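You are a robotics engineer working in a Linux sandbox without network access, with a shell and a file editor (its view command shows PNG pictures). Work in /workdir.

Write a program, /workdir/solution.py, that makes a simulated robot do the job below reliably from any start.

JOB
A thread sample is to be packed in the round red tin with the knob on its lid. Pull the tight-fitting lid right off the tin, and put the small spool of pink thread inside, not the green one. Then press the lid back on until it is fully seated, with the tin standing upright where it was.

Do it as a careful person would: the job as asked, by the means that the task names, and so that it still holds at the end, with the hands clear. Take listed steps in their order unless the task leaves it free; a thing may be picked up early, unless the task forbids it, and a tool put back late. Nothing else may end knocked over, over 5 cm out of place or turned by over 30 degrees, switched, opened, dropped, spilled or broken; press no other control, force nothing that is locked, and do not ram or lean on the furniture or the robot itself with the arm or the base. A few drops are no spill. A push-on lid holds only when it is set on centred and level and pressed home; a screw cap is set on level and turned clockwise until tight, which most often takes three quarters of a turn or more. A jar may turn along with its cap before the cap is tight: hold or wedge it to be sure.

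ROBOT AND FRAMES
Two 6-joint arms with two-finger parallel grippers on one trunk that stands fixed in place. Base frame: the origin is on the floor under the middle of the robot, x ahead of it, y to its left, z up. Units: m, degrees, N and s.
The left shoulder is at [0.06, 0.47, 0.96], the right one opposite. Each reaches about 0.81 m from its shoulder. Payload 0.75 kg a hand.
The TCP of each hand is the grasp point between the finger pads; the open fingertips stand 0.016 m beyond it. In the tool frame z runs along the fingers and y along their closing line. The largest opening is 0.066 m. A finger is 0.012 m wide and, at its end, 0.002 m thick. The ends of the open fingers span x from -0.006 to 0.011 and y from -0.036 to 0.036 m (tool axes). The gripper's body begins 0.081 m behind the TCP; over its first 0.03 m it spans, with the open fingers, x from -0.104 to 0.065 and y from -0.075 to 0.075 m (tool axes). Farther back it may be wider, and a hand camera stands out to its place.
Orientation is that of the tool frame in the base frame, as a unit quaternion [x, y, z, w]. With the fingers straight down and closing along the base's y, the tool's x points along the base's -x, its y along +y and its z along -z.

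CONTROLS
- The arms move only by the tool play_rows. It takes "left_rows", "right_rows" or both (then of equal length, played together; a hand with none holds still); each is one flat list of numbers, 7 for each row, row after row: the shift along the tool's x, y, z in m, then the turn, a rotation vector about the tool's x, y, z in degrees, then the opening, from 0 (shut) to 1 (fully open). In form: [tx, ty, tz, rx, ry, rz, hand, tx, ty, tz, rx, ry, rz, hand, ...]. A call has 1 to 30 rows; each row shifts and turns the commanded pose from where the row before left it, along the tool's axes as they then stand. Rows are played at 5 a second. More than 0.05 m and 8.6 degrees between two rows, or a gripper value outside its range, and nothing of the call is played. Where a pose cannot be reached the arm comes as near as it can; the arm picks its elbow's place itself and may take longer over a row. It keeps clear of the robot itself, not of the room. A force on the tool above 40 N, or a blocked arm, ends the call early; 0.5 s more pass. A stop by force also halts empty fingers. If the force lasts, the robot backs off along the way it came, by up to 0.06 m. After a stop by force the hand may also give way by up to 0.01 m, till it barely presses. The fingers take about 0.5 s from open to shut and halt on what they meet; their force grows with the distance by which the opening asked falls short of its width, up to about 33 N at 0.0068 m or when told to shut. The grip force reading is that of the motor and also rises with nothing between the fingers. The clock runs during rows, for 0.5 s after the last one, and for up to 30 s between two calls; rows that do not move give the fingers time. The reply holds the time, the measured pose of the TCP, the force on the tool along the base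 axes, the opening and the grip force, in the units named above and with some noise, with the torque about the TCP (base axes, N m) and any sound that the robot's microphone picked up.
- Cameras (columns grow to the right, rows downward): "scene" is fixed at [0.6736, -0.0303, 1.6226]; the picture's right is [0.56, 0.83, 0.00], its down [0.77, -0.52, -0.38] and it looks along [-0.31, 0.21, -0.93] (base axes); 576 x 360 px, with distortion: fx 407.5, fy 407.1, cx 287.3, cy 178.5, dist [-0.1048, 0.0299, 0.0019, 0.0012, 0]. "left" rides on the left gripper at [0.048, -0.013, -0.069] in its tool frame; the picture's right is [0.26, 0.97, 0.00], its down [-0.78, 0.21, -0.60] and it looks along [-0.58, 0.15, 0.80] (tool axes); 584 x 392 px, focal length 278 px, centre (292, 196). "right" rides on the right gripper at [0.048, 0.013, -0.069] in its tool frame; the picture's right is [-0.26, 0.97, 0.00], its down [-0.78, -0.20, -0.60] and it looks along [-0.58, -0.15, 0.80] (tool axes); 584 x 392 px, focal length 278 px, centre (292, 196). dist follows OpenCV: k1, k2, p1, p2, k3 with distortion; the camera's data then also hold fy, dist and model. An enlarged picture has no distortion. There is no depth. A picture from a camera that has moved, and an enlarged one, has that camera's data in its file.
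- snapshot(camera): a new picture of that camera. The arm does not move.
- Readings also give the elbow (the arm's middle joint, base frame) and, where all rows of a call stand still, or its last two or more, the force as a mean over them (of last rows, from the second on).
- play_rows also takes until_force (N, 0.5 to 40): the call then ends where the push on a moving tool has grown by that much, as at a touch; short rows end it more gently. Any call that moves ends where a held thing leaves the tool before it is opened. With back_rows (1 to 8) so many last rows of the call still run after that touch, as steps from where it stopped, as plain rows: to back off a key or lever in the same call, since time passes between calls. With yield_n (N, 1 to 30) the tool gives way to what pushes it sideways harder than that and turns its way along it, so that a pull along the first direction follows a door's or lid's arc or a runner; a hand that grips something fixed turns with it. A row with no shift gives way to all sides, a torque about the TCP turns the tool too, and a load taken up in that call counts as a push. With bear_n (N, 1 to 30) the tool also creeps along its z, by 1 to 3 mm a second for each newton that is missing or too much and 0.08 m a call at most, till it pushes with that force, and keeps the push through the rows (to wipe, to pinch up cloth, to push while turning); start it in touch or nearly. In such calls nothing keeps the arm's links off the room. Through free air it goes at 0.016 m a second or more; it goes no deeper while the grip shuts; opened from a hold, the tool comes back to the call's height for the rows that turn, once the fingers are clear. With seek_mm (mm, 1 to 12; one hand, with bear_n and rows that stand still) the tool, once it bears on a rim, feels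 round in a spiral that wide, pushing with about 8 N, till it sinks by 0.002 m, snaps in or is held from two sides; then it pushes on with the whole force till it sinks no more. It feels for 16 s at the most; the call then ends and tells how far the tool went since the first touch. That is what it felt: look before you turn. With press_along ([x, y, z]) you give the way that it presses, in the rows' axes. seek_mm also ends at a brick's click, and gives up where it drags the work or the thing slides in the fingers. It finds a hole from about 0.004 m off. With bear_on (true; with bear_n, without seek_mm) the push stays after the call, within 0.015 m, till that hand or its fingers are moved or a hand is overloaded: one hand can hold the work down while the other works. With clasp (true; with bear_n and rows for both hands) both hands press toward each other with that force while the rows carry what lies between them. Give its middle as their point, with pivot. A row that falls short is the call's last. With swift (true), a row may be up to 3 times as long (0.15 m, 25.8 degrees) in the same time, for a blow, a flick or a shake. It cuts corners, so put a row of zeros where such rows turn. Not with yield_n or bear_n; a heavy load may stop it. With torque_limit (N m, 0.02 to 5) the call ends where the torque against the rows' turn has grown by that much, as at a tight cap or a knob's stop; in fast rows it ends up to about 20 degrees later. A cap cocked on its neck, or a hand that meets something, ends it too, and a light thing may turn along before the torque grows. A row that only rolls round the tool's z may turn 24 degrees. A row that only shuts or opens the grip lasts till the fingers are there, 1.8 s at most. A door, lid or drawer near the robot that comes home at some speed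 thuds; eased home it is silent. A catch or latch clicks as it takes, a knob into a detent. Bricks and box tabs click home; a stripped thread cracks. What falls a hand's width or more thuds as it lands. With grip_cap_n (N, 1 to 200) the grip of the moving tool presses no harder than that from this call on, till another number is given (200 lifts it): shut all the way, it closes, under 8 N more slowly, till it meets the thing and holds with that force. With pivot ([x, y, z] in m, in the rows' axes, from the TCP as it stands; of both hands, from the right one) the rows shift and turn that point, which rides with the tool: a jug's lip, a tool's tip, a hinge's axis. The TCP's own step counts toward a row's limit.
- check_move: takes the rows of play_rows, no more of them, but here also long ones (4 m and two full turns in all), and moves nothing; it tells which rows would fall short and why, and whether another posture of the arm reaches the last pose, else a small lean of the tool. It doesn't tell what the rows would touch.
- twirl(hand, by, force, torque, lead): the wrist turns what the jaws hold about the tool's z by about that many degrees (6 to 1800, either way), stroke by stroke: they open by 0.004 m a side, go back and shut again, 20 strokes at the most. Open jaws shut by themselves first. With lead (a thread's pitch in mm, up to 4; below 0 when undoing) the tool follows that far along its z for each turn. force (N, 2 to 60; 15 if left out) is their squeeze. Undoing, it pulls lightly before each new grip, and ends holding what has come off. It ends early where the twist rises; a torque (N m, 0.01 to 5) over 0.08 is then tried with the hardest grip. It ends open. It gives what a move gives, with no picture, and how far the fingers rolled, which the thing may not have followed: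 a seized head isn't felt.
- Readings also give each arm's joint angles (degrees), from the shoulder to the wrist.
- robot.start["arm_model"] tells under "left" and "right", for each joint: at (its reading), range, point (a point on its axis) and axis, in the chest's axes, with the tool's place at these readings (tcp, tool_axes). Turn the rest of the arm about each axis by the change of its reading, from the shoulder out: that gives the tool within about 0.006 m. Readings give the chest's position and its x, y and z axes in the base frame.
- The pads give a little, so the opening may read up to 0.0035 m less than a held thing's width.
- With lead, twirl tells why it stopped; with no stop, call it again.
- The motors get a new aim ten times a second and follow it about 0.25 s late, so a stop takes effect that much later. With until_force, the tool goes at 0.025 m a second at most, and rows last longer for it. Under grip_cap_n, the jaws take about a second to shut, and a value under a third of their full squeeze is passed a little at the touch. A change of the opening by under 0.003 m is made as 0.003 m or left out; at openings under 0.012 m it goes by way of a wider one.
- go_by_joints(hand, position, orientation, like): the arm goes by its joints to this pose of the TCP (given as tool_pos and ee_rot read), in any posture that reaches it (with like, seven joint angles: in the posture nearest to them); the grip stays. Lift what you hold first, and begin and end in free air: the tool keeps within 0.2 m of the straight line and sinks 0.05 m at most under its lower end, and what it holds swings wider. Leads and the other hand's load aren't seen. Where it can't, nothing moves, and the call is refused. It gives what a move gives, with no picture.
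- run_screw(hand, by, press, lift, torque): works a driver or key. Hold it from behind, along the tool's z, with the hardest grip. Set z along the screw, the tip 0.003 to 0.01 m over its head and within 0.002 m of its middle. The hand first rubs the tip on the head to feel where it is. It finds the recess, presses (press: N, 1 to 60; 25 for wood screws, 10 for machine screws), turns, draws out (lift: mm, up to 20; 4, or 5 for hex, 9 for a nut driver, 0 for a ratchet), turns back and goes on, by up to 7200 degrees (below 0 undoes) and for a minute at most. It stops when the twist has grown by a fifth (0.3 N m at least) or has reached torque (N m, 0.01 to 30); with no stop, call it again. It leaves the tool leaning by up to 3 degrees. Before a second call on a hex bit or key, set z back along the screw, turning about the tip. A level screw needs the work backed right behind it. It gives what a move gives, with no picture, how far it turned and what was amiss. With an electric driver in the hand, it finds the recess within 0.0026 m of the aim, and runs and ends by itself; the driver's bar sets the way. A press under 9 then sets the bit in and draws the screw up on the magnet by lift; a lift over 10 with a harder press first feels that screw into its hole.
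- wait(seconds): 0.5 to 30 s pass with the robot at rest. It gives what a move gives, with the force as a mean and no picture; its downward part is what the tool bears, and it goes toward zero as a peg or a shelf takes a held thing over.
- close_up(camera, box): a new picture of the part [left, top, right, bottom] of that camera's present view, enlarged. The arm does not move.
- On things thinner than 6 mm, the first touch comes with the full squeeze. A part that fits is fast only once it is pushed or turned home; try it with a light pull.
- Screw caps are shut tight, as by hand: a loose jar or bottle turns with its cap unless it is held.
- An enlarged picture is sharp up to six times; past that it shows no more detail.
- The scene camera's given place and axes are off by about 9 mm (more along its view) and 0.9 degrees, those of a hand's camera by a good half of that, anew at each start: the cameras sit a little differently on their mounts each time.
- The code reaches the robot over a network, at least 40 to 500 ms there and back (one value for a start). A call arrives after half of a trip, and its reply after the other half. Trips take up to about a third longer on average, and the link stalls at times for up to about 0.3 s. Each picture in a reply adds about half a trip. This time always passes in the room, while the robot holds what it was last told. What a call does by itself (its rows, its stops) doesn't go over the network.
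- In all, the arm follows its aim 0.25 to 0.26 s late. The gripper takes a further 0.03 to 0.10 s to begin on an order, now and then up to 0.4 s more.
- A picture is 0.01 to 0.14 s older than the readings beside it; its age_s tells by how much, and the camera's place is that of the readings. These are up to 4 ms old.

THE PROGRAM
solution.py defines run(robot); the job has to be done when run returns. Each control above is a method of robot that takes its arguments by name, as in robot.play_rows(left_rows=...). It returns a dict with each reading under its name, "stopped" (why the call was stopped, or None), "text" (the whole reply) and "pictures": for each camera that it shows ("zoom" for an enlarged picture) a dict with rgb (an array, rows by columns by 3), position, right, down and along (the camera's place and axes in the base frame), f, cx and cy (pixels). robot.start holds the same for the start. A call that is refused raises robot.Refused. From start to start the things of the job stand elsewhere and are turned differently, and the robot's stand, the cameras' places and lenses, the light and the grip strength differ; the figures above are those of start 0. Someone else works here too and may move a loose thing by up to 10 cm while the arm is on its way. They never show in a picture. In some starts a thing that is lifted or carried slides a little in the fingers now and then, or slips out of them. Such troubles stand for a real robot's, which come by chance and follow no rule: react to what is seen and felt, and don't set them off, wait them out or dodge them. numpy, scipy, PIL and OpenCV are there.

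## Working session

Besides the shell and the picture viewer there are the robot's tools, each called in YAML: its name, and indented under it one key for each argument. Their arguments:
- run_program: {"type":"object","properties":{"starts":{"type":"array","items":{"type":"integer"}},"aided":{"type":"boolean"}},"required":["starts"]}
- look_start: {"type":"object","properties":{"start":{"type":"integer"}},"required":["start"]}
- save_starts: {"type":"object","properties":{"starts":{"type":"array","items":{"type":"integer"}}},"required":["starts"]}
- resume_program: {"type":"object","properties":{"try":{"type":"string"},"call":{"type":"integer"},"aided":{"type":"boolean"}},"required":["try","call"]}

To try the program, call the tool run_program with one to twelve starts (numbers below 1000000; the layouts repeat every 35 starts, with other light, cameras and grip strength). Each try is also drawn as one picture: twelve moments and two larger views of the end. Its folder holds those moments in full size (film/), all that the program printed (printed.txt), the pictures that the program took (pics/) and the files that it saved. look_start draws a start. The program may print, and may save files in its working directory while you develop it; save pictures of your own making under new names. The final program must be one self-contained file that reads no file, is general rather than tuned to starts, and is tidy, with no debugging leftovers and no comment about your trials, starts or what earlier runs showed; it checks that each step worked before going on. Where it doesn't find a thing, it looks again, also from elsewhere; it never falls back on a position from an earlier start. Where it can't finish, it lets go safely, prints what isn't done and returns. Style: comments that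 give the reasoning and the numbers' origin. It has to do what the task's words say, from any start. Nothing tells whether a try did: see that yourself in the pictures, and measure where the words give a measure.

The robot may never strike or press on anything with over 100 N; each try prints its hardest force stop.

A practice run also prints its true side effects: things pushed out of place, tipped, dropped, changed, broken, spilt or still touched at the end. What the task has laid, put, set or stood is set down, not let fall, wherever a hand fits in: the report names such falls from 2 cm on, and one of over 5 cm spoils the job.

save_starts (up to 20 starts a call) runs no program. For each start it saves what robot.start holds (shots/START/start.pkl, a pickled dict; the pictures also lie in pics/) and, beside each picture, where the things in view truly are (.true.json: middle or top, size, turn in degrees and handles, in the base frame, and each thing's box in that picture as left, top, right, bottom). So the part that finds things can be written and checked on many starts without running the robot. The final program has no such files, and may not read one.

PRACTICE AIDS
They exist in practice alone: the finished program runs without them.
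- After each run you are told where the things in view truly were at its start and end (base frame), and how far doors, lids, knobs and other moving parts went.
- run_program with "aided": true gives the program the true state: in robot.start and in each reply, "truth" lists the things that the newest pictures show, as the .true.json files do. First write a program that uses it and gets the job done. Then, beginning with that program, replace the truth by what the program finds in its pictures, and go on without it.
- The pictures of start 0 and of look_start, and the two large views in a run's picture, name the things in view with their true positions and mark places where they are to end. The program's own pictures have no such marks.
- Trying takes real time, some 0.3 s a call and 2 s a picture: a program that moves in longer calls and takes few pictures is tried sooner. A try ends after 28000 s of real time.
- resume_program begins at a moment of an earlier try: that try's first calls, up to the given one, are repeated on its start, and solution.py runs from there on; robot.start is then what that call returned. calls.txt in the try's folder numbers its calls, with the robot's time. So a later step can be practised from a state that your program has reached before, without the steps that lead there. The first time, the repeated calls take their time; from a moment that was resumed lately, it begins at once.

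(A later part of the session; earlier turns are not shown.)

```bash
cd /workdir && ls && cat mk.sh && wc -l src/*.py && cat src/a_head.py src/b_vision.py
```

```text
cmp.sh
dev.py
dv.py
e1.py
e2.py
e3.py
e4.py
e5.py
e6.py
exp1.py
fing.py
fit1.py
kin.py
lib0.py
lib1.py
mk.sh
mont.py
mount.pkl
off.pkl
pics
plot.py
rec.py
recl.py
runs
shots
slide.py
solution.py
src
src_v1
start0
summ.sh
summary.py
t.py
t1.py
t2.py
t3.py
t4.py
#!/bin/sh
# mk.sh dev | final
cd /workdir
cat src/[a-e]_*.py > solution.py
[ "$1" = final ] || cat dev.py >> solution.py
python -c "import ast;ast.parse(open('solution.py').read())"
   83 src/a_head.py
  204 src/b_vision.py
   98 src/c_spool.py
  279 src/d_arm.py
  536 src/e_job.py
 1200 total
"""Open the red tin, put the pink spool into it and press the lid back on.

The arm nearer to the tin pulls the lid off by its knob and lays it on a free part of the table.
The spool is carried into the tin, by way of a stop on the table where no one arm reaches both.
Then the lid is hooked over the rim, pressed home and checked. The hand cameras place each thing
anew at every stage of an approach. After a setback the hands are emptied, and the job goes on
from a fresh look.

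Lengths are in m and angles in degrees, but joint angles and rotation vectors are in radians.
"""
from collections import namedtuple
from contextlib import suppress
from itertools import chain

import cv2
import numpy as np
from scipy.ndimage import distance_transform_edt, map_coordinates
from scipy.optimize import least_squares
from scipy.spatial.transform import Rotation

# Sizes, as measured on the things. There is no depth camera, so they give the pictures their scale.
TABLE_Z = 0.75
TIN_RADIUS, RIM_Z, TIN_FLOOR_Z = 0.083, 0.81, 0.753
# The lid's place is the middle of the circle that outlines its top. Its mouth lies LID_DEPTH lower.
LID_RADIUS, LID_DEPTH = 0.085, 0.015
SEATED_Z, LAID_Z = 0.811, TABLE_Z + LID_DEPTH
KNOB_RADIUS, KNOB_HALF_HEIGHT, KNOB_RISE = 0.010, 0.006, 0.014
SPOOL_RADIUS, SPOOL_LENGTH = 0.014, 0.043
THREAD_RADIUS, THREAD_LENGTH = 0.0122, 0.032

UP = np.array([0.0, 0.0, 1.0])

Disc = namedtuple("Disc", "centre normal")
Spool = namedtuple("Spool", "centre axis match")


# ---------------------------------------------------------------------------------------- Geometry

def turn(vector):
    """Rotation matrix of a rotation vector."""
    return Rotation.from_rotvec(vector).as_matrix()


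def turn_between(a, b):
    """The shortest rotation that takes the unit vector a to b."""
    axis = np.cross(a, b)
    sine = np.linalg.norm(axis)
    return turn(axis * np.arctan2(sine, a @ b) / max(sine, 1e-12))


def unit(v):
    return v / np.linalg.norm(v, axis=-1, keepdims=True)


def level(heading):
    """Horizontal unit vectors with these headings, anticlockwise from x."""
    angle = np.radians(heading)
    return np.stack([np.cos(angle), np.sin(angle), 0 * angle], -1)


def ring(count):
    return level(np.linspace(0, 360, count, endpoint=False))


def grid(*ranges):
    """All combinations of the given values, as rows of a table."""
    return np.stack(np.meshgrid(*ranges, indexing="ij"), -1).reshape(-1, len(ranges))


def at_height(points, z):
    return points * np.array([1.0, 1.0, 0.0]) + np.multiply.outer(z, UP)


def apart(a, b):
    """Horizontal distance."""
    return np.linalg.norm((np.asarray(a) - b)[..., :2], axis=-1)


def slope(direction, other=UP):
    """Angle between two unit vectors."""
    return np.degrees(np.arccos(np.clip(direction @ other, -1, 1)))


# ---------------------------------------------------------------------------------------- Pictures

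class View:
    """A picture, split into lightness and colour, with the pose of its camera.

    red and blue are the logarithms of those channels over green, which brightness and shade
    hardly change. They count from the tint of the brightest fifth of the picture, the pale table,
    so that the camera's colour cast drops out. The tin's red then reads 0.55 to 1.1.
    """

    def __init__(self, picture, white=None):
        self.origin = np.array(picture["position"], float)
        self.axes = np.array([picture["right"], picture["down"], picture["along"]], float).T
        self.focal = np.array([picture["f"], picture.get("fy", picture["f"])], float)
        self.middle = np.array([picture["cx"], picture["cy"]], float)
        self.dist = np.array(picture.get("dist", np.zeros(5)), float)
        # The blur and the added constants keep the grain of dark parts out of the logarithms.
        rgb = cv2.GaussianBlur(picture["rgb"].astype(np.float32), (0, 0), 1.0)
        tint = np.log((rgb[..., [0, 2]] + 10) / (rgb[..., [1]] + 10))
        if white is None:
            green = np.where(rgb.max(2) < 250, rgb[..., 1], 0)
            white = np.median(tint[green >= np.percentile(green, 80)], axis=0)
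        self.white = white
        self.red, self.blue = np.moveaxis(tint - white, 2, 0)
        self.light = np.log(rgb[..., 1] + 30)  # Red things are dark in this one,
        self.value = np.log(rgb.max(2) + 10)  # and only black things in this one.
        self.clear = np.zeros(rgb.shape[:2], np.float32)
        self.clear[2:-2, 2:-2] = 1

    def project(self, points):
        local = (points - self.origin) @ self.axes
        x, y = np.moveaxis(local[..., :2] / np.maximum(local[..., 2:], 1e-3), -1, 0)
        k1, k2, p1, p2, k3 = self.dist
        r2 = np.minimum(x * x + y * y, 1.2)  # Beyond the corners the polynomial would fold back.
        gain = 1 + r2 * (k1 + r2 * (k2 + r2 * k3)) + 2 * p1 * y + 2 * p2 * x
        return np.stack([x * gain + p2 * r2, y * gain + p1 * r2], -1) * self.focal + self.middle

    def rays(self, pixels):
        flat = ((pixels - self.middle) / self.focal).reshape(-1, 1, 2)
        flat = cv2.undistortPoints(flat, np.eye(3), self.dist).reshape(-1, 2)
        return unit(np.c_[flat, np.ones(len(flat))] @ self.axes.T)

    def onto(self, direction, z):
        """Where a ray from the camera passes the height z."""
        return self.origin + direction * (z - self.origin[2]) / direction[2]

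    @staticmethod
    def sample(image, pixels):
        return map_coordinates(image, [pixels[..., 1] - 0.5, pixels[..., 0] - 0.5], order=1)

    def sees(self, pixels):
        return self.sample(self.clear, pixels) > 0.99

    def hide(self, polygon):
        """Leave what lies behind this polygon, with a margin of 3 px, out of all measuring."""
        corners = np.clip(self.project(polygon), -5000, 5000).round().astype(np.int32)
        cv2.fillPoly(self.clear, [corners], 0)
        cv2.polylines(self.clear, [corners], True, 0, 7)

    def edges(self, curve, image, window):
        """For each point of a curve, the steepest rise of the image from its left to its right.

        The rise is taken over 3 px, the width of a blurred edge; under 0.12 it may be grain.
        """
        pixels = self.project(curve)
        along = unit(np.gradient(pixels, axis=0) + 1e-9)
        across = np.stack([-along[:, 1], along[:, 0]], -1)
        steps = np.arange(-window - 1.5, window + 1.6, 0.25)
        probes = pixels[:, None] + steps[:, None] * across[:, None]
        profile, seen = self.sample(image, probes), self.sees(probes)
        rise = (profile[:, 12:] - profile[:, :-12]) * (seen[:, 12:] & seen[:, :-12])
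        found = pixels + steps[6:-6][rise.argmax(1), None] * across
        return found, across, rise.max(1) > 0.12, self.sees(pixels)


def fit_outline(view, outline, spread, windows):
    """The x that lays the curves of outline(x) on edges, and the share of them that it does lay so.

    x stays near zero, as far as spread says, where the picture leaves it open. The edges are
    sought in ever narrower windows (px), and those far from the curve count for little.
    """
    x = np.zeros(len(spread))
    for window in windows:
        parts = [view.edges(curve, image, window) for curve, image in outline(x)]
        found, across, strong, seen = (np.concatenate(part) for part in zip(*parts))

        def misses(x):
            points = np.vstack([curve for curve, _ in outline(x)])
            return ((view.project(points) - found) * across).sum(1)

        for _ in range(4):
            miss = misses(x)
            jacobian = np.stack([misses(x + d) - miss for d in 1e-5 * np.eye(len(x))], 1) / 1e-5
            weighted = jacobian.T * (strong & seen) / (1 + (4 * miss / window) ** 2)
            x = x - np.linalg.solve(weighted @ jacobian + np.diag(1 / spread ** 2),
                                    weighted @ miss + x / spread ** 2)
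    agreed = (strong & seen & (np.abs(misses(x)) < 1.5)).sum()
    return x, agreed / (seen.sum() + 5)


def finger_outlines(width):
    """The two fingers as a hand camera sees them, in tool axes; measured in its pictures.

    The corners run from the far edge over the tip to the edge on the camera's side and back.
    """
    corners = np.array([[-0.0269, 0.0063, -0.070], [-0.0004, 0, 0.0154], [0.0097, 0, 0.0154],
                        [0.0172, 0.0168, -0.022], [0.026, 0.06, -0.02], [0, 0.15, -0.05]])
    corners[:, 1] += width / 2
    return corners, corners * [1, -1, 1]


def find_camera_offset(view, tcp, axes, width):
    """How far a hand camera truly sits from its given place, in tool axes; None if unclear.

    The black fingertips show it: their place in the tool frame is known. The search spans three
    times the 6 mm by which the camera's place is said to be off.
    """
    edges = []
    for (far, heel, toe, near, *_), order in zip(finger_outlines(width), (-1, 1)):
        for a, b, count in ((heel + 0.35 * (far - heel), heel, 14), (heel, toe, 8),
                            (toe, toe + 0.5 * (near - toe), 14)):
            edges.append((a + np.linspace(0.12, 0.88, count)[:, None] * (b - a))[::order])
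    fine = np.linspace(-0.018, 0.018, 25)
    shifts, score = grid(fine, fine, fine[::2]), 0
    for edge in edges:
        pixels = view.project(tcp + (edge - shifts[:, None]) @ axes.T)
        along = unit(pixels[:, -1:] - pixels[:, :1])
        across = 4 * np.stack([-along[..., 1], along[..., 0]], -1)
        rise = view.sample(view.value, pixels + across) - view.sample(view.value, pixels - across)
        score = score + (np.clip(rise, 0, 0.7) * view.sees(pixels - across)).sum(1)
    rough = shifts[score.argmax()]
    x, support = fit_outline(
        view, lambda x: [(tcp + (edge - rough - x) @ axes.T, view.value) for edge in edges],
        np.full(3, 0.004), (8, 5, 3))
    return rough + x if support > 0.6 else None


def search_disc(view, near, span, is_lid, resting):
    """The likeliest pose of the lid, or of the open tin's rim, within span (x, y) of near.

    resting(places) tells how the thing would lie at each place. The score, 0 to 1, is the share of
    its outline with the pale table just outside. To tell it from the red papers nearby, the lid
    must also be red around a grey knob; the open tin must be bare metal inside.
    """
    radius = LID_RADIUS if is_lid else TIN_RADIUS
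    for step, (dx, dy) in ((0.008, span), (0.002, (0.01, 0.01))):
        places = near + grid(np.arange(-dx, dx + 1e-6, step), np.arange(-dy, dy + 1e-6, step), [0])
        centres, normals = (part[:, None] for part in resting(places))
        outward = unit(ring(48) - (ring(48) * normals).sum(-1, keepdims=True) * normals)
        edge = centres + radius * outward
        # Where the wall faces the camera, its foot makes the outline.
        wall = np.where(normals[..., 2:] > 0.99, centres[..., 2:] - TABLE_Z, LID_DEPTH) * normals
        foot = edge - wall * (((view.origin - edge) * outward).sum(-1, keepdims=True) > 0)
        gap = (0.003 + step / 2) * outward
        inner, outer = view.project(foot - gap), view.project(foot + gap)
        seen = view.sees(inner) & view.sees(outer)
        rise = view.sample(view.light, outer) - view.sample(view.light, inner)
        score = (np.clip(rise / 0.4, 0, 1) * seen).sum(1) / (seen.sum(1) + 4)
        face = view.project(centres + radius * np.hstack([0.35 * outward[:, ::8], 0.6 * outward[:, ::4]]))
        agrees = view.sees(face) & ((view.sample(view.red, face) > 0.45) == is_lid)
        score *= np.minimum(1, 1.3 * agrees.sum(1) / (view.sees(face).sum(1) + 1))
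        if is_lid:
            knob = view.project(centres + KNOB_RISE * normals)[:, 0]
            score *= np.where(view.sample(view.red, knob) < 0.3, 1, 0.5)
        best = score.argmax()
        near = places[best]
    return Disc(centres[best, 0], normals[best, 0]), score[best]


def knob_outline(view, centre, axes):
    """The half of the knob's outline that is up in the picture; the other half mirrors the lid."""
    shape = axes * [KNOB_RADIUS, KNOB_RADIUS, KNOB_HALF_HEIGHT]  # Takes a unit ball to the knob.
    knob = centre + KNOB_RISE * axes[:, 2]
    eye = np.linalg.solve(shape, view.origin - knob)
    toward, near = unit(eye), 1 / np.linalg.norm(eye)
    side = unit(np.cross(toward, np.linalg.solve(shape, view.axes[:, 1])))
    arc = level(np.linspace(-10, 190, 30)) @ np.array([-side, np.cross(side, toward), toward])
    return knob + (arc * np.sqrt(1 - near ** 2) + near * toward) @ shape.T


def fit_disc(view, guess, is_lid, shift, lean):
    """The exact pose of the lid or the rim, and the share of its outline that bears it out.

    shift and lean tell how far the guess is likely to be off.
    """
    circle = ring(240) * (LID_RADIUS if is_lid else TIN_RADIUS)
    start = turn_between(UP, guess.normal)

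    def pose(x):
        return guess.centre + x[:3], turn([x[3], x[4], 0]) @ start

    def outline(x):
        centre, axes = pose(x)
        curves = [(centre + circle @ axes.T, view.light)]
        if is_lid:
            curves.append((knob_outline(view, centre, axes), view.red))
        return curves

    spread = np.array([shift] * 3 + [np.radians(lean)] * 2)
    x, support = fit_outline(view, outline, spread, (20, 10, 5, 3))
    centre, axes = pose(x)
    return Disc(centre, axes[:, 2]), support
```

```bash
cd /workdir && cat src/c_spool.py src/d_arm.py
```

```text
def thread_cover(view, rays, centre, axis):
    """How far each ray's pixel (0 to 1) would show the thread of a spool in that pose."""
    eye = view.origin - centre
    eye_along, ray_along = eye @ axis, rays @ axis
    eye_across, ray_across = eye - eye_along * axis, rays - np.outer(ray_along, axis)
    sine = np.linalg.norm(ray_across, axis=1) + 1e-9

    def off_axis(depth):
        return np.linalg.norm(eye_across + depth[:, None] * ray_across, axis=1)

    # The ray has to hit the cylinder, between its ends, and to pass the nearer flange.
    nearest = -(ray_across @ eye_across) / sine ** 2
    miss = off_axis(nearest)
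    hit = nearest - np.sqrt(np.maximum(THREAD_RADIUS ** 2 - miss ** 2, 0)) / sine
    margins = [THREAD_RADIUS - miss, (THREAD_LENGTH / 2 - np.abs(eye_along + hit * ray_along)) * sine]
    if abs(eye_along) > THREAD_LENGTH:
        flange = (np.sign(eye_along) * THREAD_LENGTH / 2 - eye_along) / (ray_along + 1e-12)
        margins.append((off_axis(flange) - SPOOL_RADIUS) * np.abs(ray_along))
    pixel = np.linalg.norm(eye) / view.focal[0]
    return 0.5 + 0.5 * np.tanh(np.min(margins, axis=0) / pixel)


def fit_spool(view, rays, shown, stride, middle, heading):
    """Fit a spool, standing (heading None) or lying, to the thread shown along every stride-th ray.

    Its match is the overlap, 0 to 1, of the thread as shown and as it would then look.
    """
    lying = heading is not None
    height = TABLE_Z + (SPOOL_RADIUS if lying else SPOOL_LENGTH / 2)
    guess = view.onto(middle, height)
    # This weight makes an outline that is off by a pixel or two cost as much as 6 mm of height.
    weight = stride / np.sqrt(0.6 * stride * np.sqrt(shown.sum()))

    def pose(x):  # x is in mm and in steps of 3 degrees, which move the outline about alike.
        return guess + x[:3] / 1000, level(heading + 3 * x[3]) if lying else UP

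    def misses(x):
        return np.r_[(thread_cover(view, rays, *pose(x)) - shown) * weight, x[2] / 6, x[3] / 50]

    for _ in range(2):  # First bring the middles of the drawn and the shown thread together.
        drawn = thread_cover(view, rays, *pose(np.zeros(4))) @ rays + 1e-6 * middle
        guess = guess + view.onto(middle, height) - view.onto(drawn, height)
    centre, axis = pose(least_squares(misses, np.zeros(4), max_nfev=15).x)
    cover = thread_cover(view, rays, centre, axis)
    return Spool(centre, axis, np.minimum(cover, shown).sum() / np.maximum(cover, shown).sum())


def find_spools(view, colour):
    """All patches of "pink" or "green" that could be a spool on the table, the best match first."""
    if colour == "pink":
        # The thread reads 0.4 in red and 0.15 in blue; the tin is redder and has no such blue.
        tone = view.red * ((view.red < 0.7) & (view.blue > 0.14 * view.red))
    else:
        tone = -np.maximum(view.red, view.blue)
    mask = ((tone > 0.22) & (view.clear > 0)).astype(np.uint8)
    mask = cv2.morphologyEx(mask, cv2.MORPH_OPEN, np.ones((3, 3), np.uint8))
    count, labels, stats, middles = cv2.connectedComponentsWithStats(mask)
    spools = []
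    for label in range(1, count):
        left, top, width, height, area = stats[label]
        middle = view.rays(middles[label] + 0.5)[0]
        distance = (TABLE_Z + SPOOL_LENGTH / 2 - view.origin[2]) / min(middle[2], -1e-3)
        # The length in px that a spool would have there; things are stretched toward the corners.
        size = SPOOL_LENGTH * view.focal[0] / distance / (middle @ view.axes[:, 2]) ** 1.5
        if area < 25 or not 0 < distance < 0.7 or not 0.04 < area / size ** 2 < 1.3:
            continue
        pad = int(0.4 * size) + 3
        box = np.s_[max(top - pad, 0):min(top + height + pad, mask.shape[0]),
                    max(left - pad, 0):min(left + width + pad, mask.shape[1])]
        patch, clear = labels[box] == label, view.clear[box] > 0
        away = distance_transform_edt(~patch)
        around = (away > 2 + 0.05 * size) & (away < pad) & clear
        if not around.any() or (view.red[box][around] > 0.3).mean() > 0.4:
            continue  # A patch amid red is print on the papers, or a gleam on the tin.
        shown = np.clip(2 * tone[box] / np.percentile(tone[box][patch], 70) - 0.5, 0, 1) * (away < 4)
        stride = 1 + int(size / 40)
        used = np.zeros_like(clear)
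        used[::stride, ::stride] = clear[::stride, ::stride]
        rows, columns = np.mgrid[box]
        rays = view.rays(np.c_[columns[used], rows[used]] + 0.5)
        fits = [fit_spool(view, rays, shown[used], stride, middle, heading)
                for heading in (None, 0, 45, 90, 135)]
        # A lying spool has one more freedom to fit with, so it has to match clearly better.
        spools.append(max(fits, key=lambda fit: fit.match + 0.05 * fit.axis[2]))
    return sorted(spools, key=lambda spool: -spool.match)


def bare_table(view, cells):
    """Which of these points show the table's own tint, and are no darker than its shadows."""
    pixels = view.project(cells)
    red, blue, light = (view.sample(cv2.GaussianBlur(image, (0, 0), 1.5), pixels)
                        for image in (view.red, view.blue, view.light))
    plain = view.sees(pixels) & (np.abs(red) < 0.12) & (np.abs(blue) < 0.12)
    if not plain.any():
        return plain
    return plain & (light > np.percentile(light[plain], 70) - 0.7)


# -------------------------------------------------------------------------------------------- Arms

class Setback(Exception):
    """A step did not work. The job goes on from a fresh look."""


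JOINTS = [0, 1, 3, 4, 5, 6]  # Of the seven readings, the third is no joint and stays at zero.
DOWN = np.diag([-1.0, 1.0, -1.0])  # Tool axes with the fingers down, closing along the base's y.
PAD_X = 0.004  # The middle of the pads, along the tool's x.
# By the arm model, upper arm and forearm are equally long. Fully stretched, they jam and the force
# readings grow, so the wrist is kept within REACH of the shoulder.
ARM_LENGTH, REACH, WRIST_TO_TCP = 0.606, 0.58, 0.2
TRAVEL_Z = 0.865  # With the TCP this high, a held spool or lid clears the rim by 2 cm.
# Friction and sag leave each joint short of its command. This is by how much the command has to
# lead a joint that turns forward (first row) or backward, read off as command minus reading.
# It changes with posture and load, so each arm learns it on the way, within LEAD_RANGE.
LEAD = np.radians([[0.12, -0.2, -0.12, 0.2, 0.2, 0.15], [-0.12, -2.5, -0.85, -0.2, -0.2, -0.2]])
LEAD_RANGE = np.radians([0.2, 1.3, 0.7, 0.2, 0.4, 0.2])


def tool_axes(heading, tilt):
    """Tool axes with the fingers tilted from straight down toward a heading, closing across it."""
    return turn(np.radians([0, 0, heading])) @ turn(np.radians([0, -tilt, 0])) @ DOWN


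def stand_off(point, axes, distance):
    """The TCP that has a point this far ahead: between the pads if near, in good view if far."""
    return point - axes @ [min(PAD_X, 0.026 - 0.325 * distance), 0, distance]


class Arm:
    """One arm with its gripper and camera. tcp and axes are its corrected pose."""

    def __init__(self, robot, name):
        self.robot, self.name = robot, name
        model, chest = robot.start["arm_model"][name], np.array(robot.start["chest position"])
        self.zero = np.radians(model["at"])[JOINTS]
        self.limits = np.radians(model["range"])[JOINTS].T
        self.points = np.array(model["point"])[JOINTS] + chest
        self.pivots = unit(np.array(model["axis"], float)[JOINTS])
        self.zero_tcp = np.array(model["tcp"]) + chest
        self.zero_axes = Rotation.from_matrix(np.array(model["tool_axes"]).T).as_matrix()
        self.shoulder = self.points[1]
        self.lead = LEAD.copy()
        self.lean, self.bias = np.eye(3), np.zeros(3)  # From the pose as read to the true one.
        self.camera_offset = self.white = None
        self.opening, self.parked = 1.0, False
        self.taken_from = None  # While something is held: the pose in which it was taken.
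        self.latched = False  # Whether the lid's last sound was that of snapping home.
        self.adrift = True  # Whether command may differ from what the robot holds as commanded.
        self.read(robot.start)
        self.command = self.joints
        self.look(robot.start)

    # Kinematics

    def forward(self, joints):
        """TCP, tool axes and Jacobian at these joint angles."""
        axes, shift, points, pivots = np.eye(3), np.zeros(3), [], []
        parts = turn(self.pivots * (joints - self.zero)[:, None])
        for point, pivot, part in zip(self.points, self.pivots, parts):
            points.append(axes @ point + shift)
            pivots.append(axes @ pivot)
            shift, axes = shift + axes @ (point - part @ point), axes @ part
        tcp = axes @ self.zero_tcp + shift
        return tcp, axes @ self.zero_axes, np.hstack([np.cross(pivots, tcp - points), pivots]).T

    def inverse(self, tcp, axes, joints):
        """The joint angles for a pose, by damped Newton steps from the given ones."""
        for _ in range(60):
            at, turned, jacobian = self.forward(joints)
            error = np.r_[tcp - at, Rotation.from_matrix(axes @ turned.T).as_rotvec()]
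            if np.abs(error).max() < 1e-5:
                return joints
            step = jacobian.T @ np.linalg.solve(jacobian @ jacobian.T + 1e-5 * np.eye(6), error)
            joints = np.clip(joints + step * min(1, 0.3 / np.abs(step).max()), *self.limits)
        raise Setback(f"the {self.name} arm cannot reach its goal")

    def heading(self, point):
        return np.degrees(np.arctan2(point[1] - self.shoulder[1], point[0] - self.shoulder[0]))

    def posture(self, tcps, axes):
        """The wrist's distance from the shoulder, and how far the tool bends down from the forearm."""
        wrists = tcps - WRIST_TO_TCP * axes[:, 2] - self.shoulder
        stretch = np.linalg.norm(wrists, axis=-1)
        forearm = np.arcsin(wrists[..., 2] / stretch) - np.arccos(np.minimum(stretch / ARM_LENGTH, 1))
        return stretch, np.degrees(forearm - np.arcsin(np.clip(axes[2, 2], -1, 1)))

    def tilt_for(self, point, distance, least=0):
        """The least tilt of the fingers, away from the shoulder, that reaches so far before a point."""
        for tilt in range(least, 61, 5):
            axes = tool_axes(self.heading(point), tilt)
            tcp = stand_off(point, axes, distance)
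            if self.posture(at_height(tcp, max(tcp[2], TRAVEL_Z)), axes)[0] < REACH:
                return tilt
        raise Setback(f"the {self.name} arm cannot reach its goal")

    # Sensing

    def lean_at(self, tcp):
        """The error of the read orientation. It stems from the joints, so it swings with the arm."""
        heading = turn(np.radians([0, 0, self.heading(tcp)]))
        return heading @ self.lean @ heading.T

    def correct(self, seen, height):
        """Correct the readings by a disc that is known to lie level at that height; return it so."""
        upright = turn_between(seen.normal, UP)
        centre = self.tcp + upright @ (seen.centre - self.tcp)
        heading = turn(np.radians([0, 0, self.heading(self.tcp)]))
        self.lean = heading.T @ upright @ heading @ self.lean
        self.shift((height - centre[2]) * UP)
        return Disc(at_height(centre, height), UP)

    def shift(self, by):
        self.bias = self.bias + by
        self.read(self.reply)

    def read(self, reply):
        self.reply = reply
        tcp = np.array(reply[self.name + "_tool_pos"])
        axes = Rotation.from_quat(reply[self.name + "_ee_rot"]).as_matrix()
        self.tcp = tcp + self.bias
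        self.axes = self.lean_at(self.tcp) @ axes
        self.width = reply[self.name + "_gripper_width"]
        self.joints = self.inverse(tcp, axes, np.radians(reply[self.name + "_joint angles"])[JOINTS])
        heard = str(reply.get("heard", ""))
        if "snap" in heard or "pop" in heard:
            self.latched = heard.rfind("snap") > heard.rfind("pop")

    def look(self, reply=None):
        """The hand camera's view, from its corrected pose and with the fingers masked."""
        picture = (reply or self.robot.snapshot(camera=self.name))["pictures"][self.name]
        view = View(picture, self.white)
        self.white = view.white  # From close by, the table is no longer the bulk of the picture.
        lean = self.lean_at(self.tcp)
        view.origin = self.tcp + lean @ (view.origin + self.bias - self.tcp)
        view.axes = lean @ view.axes
        if self.camera_offset is None and self.width > 0.06:
            self.camera_offset = find_camera_offset(view, self.tcp, self.axes, self.width)
        if self.camera_offset is not None:
            view.origin = view.origin + self.axes @ self.camera_offset
        for finger in finger_outlines(self.width):
            view.hide(self.tcp + finger @ self.axes.T)
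        return view

    # Moving

    def play(self, commands, **options):
        """Command these joint angles in turn, as rows within the limits of play_rows."""
        rows, waiting, last = [], list(commands), self.command
        tcp, axes, _ = self.forward(last)
        while waiting:
            to, turned, _ = self.forward(waiting[0])
            spin = Rotation.from_matrix(axes.T @ turned).as_rotvec(degrees=True)
            if np.linalg.norm(to - tcp) > 0.045 or np.linalg.norm(spin) > 8:
                waiting.insert(0, (last + waiting[0]) / 2)
                continue
            rows.append([*(axes.T @ (to - tcp)), *spin, self.opening])
            tcp, axes, last = to, turned, waiting.pop(0)
        self.command = last
        for first in range(0, len(rows), 30):
            options[self.name + "_rows"] = np.ravel(rows[first:first + 30]).tolist()
            reply = self.robot.play_rows(**options)
            self.read(reply)
            if reply["stopped"] or "out of reach" in reply["text"]:
                self.command, self.adrift = self.joints, True
                raise Setback(reply["stopped"] or f"the {self.name} arm fell short of its goal")

    def anchor(self, tcp, axes):
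        """Go to a pose as it is read, by the one call that names it outright; command is then sure."""
        self.read(self.robot.go_by_joints(
            hand=self.name, position=tcp.tolist(),
            orientation=Rotation.from_matrix(axes).as_quat().tolist(),
            like=self.reply[self.name + "_joint angles"]))
        self.command, self.adrift = self.inverse(tcp, axes, self.joints), False

    def move(self, tcp, axes, step=0.02, free=True):
        """Go straight to a pose, by up to step a row; return by how much the TCP missed it.

        Each joint is led past its friction in the way that it turns. The move begins and ends
        slowly, so that nothing overshoots. Only moves through free air teach the lead.
        """
        self.parked = False
        spin = Rotation.from_matrix(axes @ self.axes.T).as_rotvec()
        length = max(np.linalg.norm(tcp - self.tcp), 0.17 * np.linalg.norm(spin), 1e-6)
        joints = turned_at = self.joints
        lead, sense, run = self.command - joints, np.zeros(6), np.zeros(6)
        done, commands = 0.0, []
        while done < length:
            done += min(step, 0.004 + done, max(0.0025, (length - done) / 2))
            share = min(1, done / length)
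            point = self.tcp + share * (tcp - self.tcp)
            to_read = self.lean_at(point).T @ turn(share * spin) @ self.axes
            before, joints = joints, self.inverse(point - self.bias, to_read, joints)
            # A joint counts as turning after 0.08 degrees, just over the readings' noise.
            moving = np.abs(joints - turned_at) > np.radians(0.08)
            now = np.where(moving, np.sign(joints - turned_at), sense)
            run = np.where(now == sense, run, 0) + np.abs(joints - before)
            sense, turned_at = now, np.where(moving, joints, turned_at)
            lead = np.select([sense > 0, sense < 0], self.lead, lead)
            commands += [joints + lead] if commands else [before + lead, joints + lead]
        self.play(commands + commands[-1:])
        if free and not self.adrift:
            ran = np.array([sense > 0, sense < 0]) & (run > np.radians(0.25))
            self.lead += 0.5 * ran * (self.command - self.joints - self.lead)
            self.lead = np.clip(self.lead, LEAD - LEAD_RANGE, LEAD + LEAD_RANGE)
        return np.linalg.norm(self.tcp - tcp)

    def rise(self, height=TRAVEL_Z):
        """Go straight up to that height, if lower. The soft shoulder may need a second go."""
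        tcp, axes = at_height(self.tcp, height), self.axes
        for _ in range(2):
            if self.tcp[2] < height - 0.006:
                self.move(tcp, axes, 0.012)
        if self.adrift:
            self.anchor(*self.forward(self.command)[:2])

    def travel(self, tcp, axes, step=0.025):
        """Go to a pose by way of the free air over the things."""
        self.rise()
        self.move(at_height(tcp, max(tcp[2], TRAVEL_Z)), axes, step)
        if tcp[2] < TRAVEL_Z - 0.005:
            self.move(tcp, axes)

    def lower(self, tcp, axes):
        """Go down over tcp till what is held bears on something; return how far above tcp that is.

        Friction swamps the force reading, so the touch is told by the hand lagging behind its aim
        and sinking no more. The arm gives about 1 mm a newton: steps of 5 mm press with 5 to 10 N.
        """
        aim = height = self.tcp[2] - tcp[2]
        while aim > -0.014:
            aim -= 0.005 if height - aim > 0.004 else np.clip(aim - 0.008, 0.005, 0.02)
            self.move(tcp + aim * UP, axes, 0.008, free=False)
            before, height = height, self.tcp[2] - tcp[2]
            if height - aim > 0.004 and before - height < 0.002:
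                break
        return height

    def unloaded(self):
        """The command nearest to the present one that friction alone withstands."""
        return self.joints + np.clip(self.command - self.joints, self.lead[1], self.lead[0])

    def press(self, force):
        """Bear straight down with that force (N) for 2 s. The push stays after the call."""
        self.play([self.command] * 10, bear_n=force, press_along=(-UP @ self.axes).tolist())
        self.command, self.adrift = self.unloaded(), True

    def jaws(self, opening):
        self.opening = opening
        self.play([self.command] * 3)

    def take(self, least, most):
        """Shut the fingers, and make sure that they halt on something of the right width."""
        self.jaws(0.0)
        if not least < self.width < most:
            raise Setback(f"the fingers shut to {self.width:.4f} m, so the grip missed")
        self.taken_from = self.tcp, self.axes

    def let_go(self, opening):
        """Stop pushing, open only so far as to come free, and open fully once above the things."""
        self.play([self.unloaded()])
        self.taken_from = None
        self.jaws(opening)
        self.rise()
        self.jaws(1.0)

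    def park(self):
        """Wait ahead of the own shoulder, out of the way of the other arm and the scene camera."""
        if self.parked:
            return
        tcp = self.shoulder * [1, 1.1, 1] + [0.21, 0, 0.07]
        if self.tcp[2] < 0.95:  # go_by_joints may sink by 0.05 m, so it has to begin well up.
            self.rise()
            self.move(at_height(0.7 * self.tcp + 0.3 * tcp, 0.96), self.axes, 0.025)
        self.anchor(tcp, DOWN)
        self.parked = True
```

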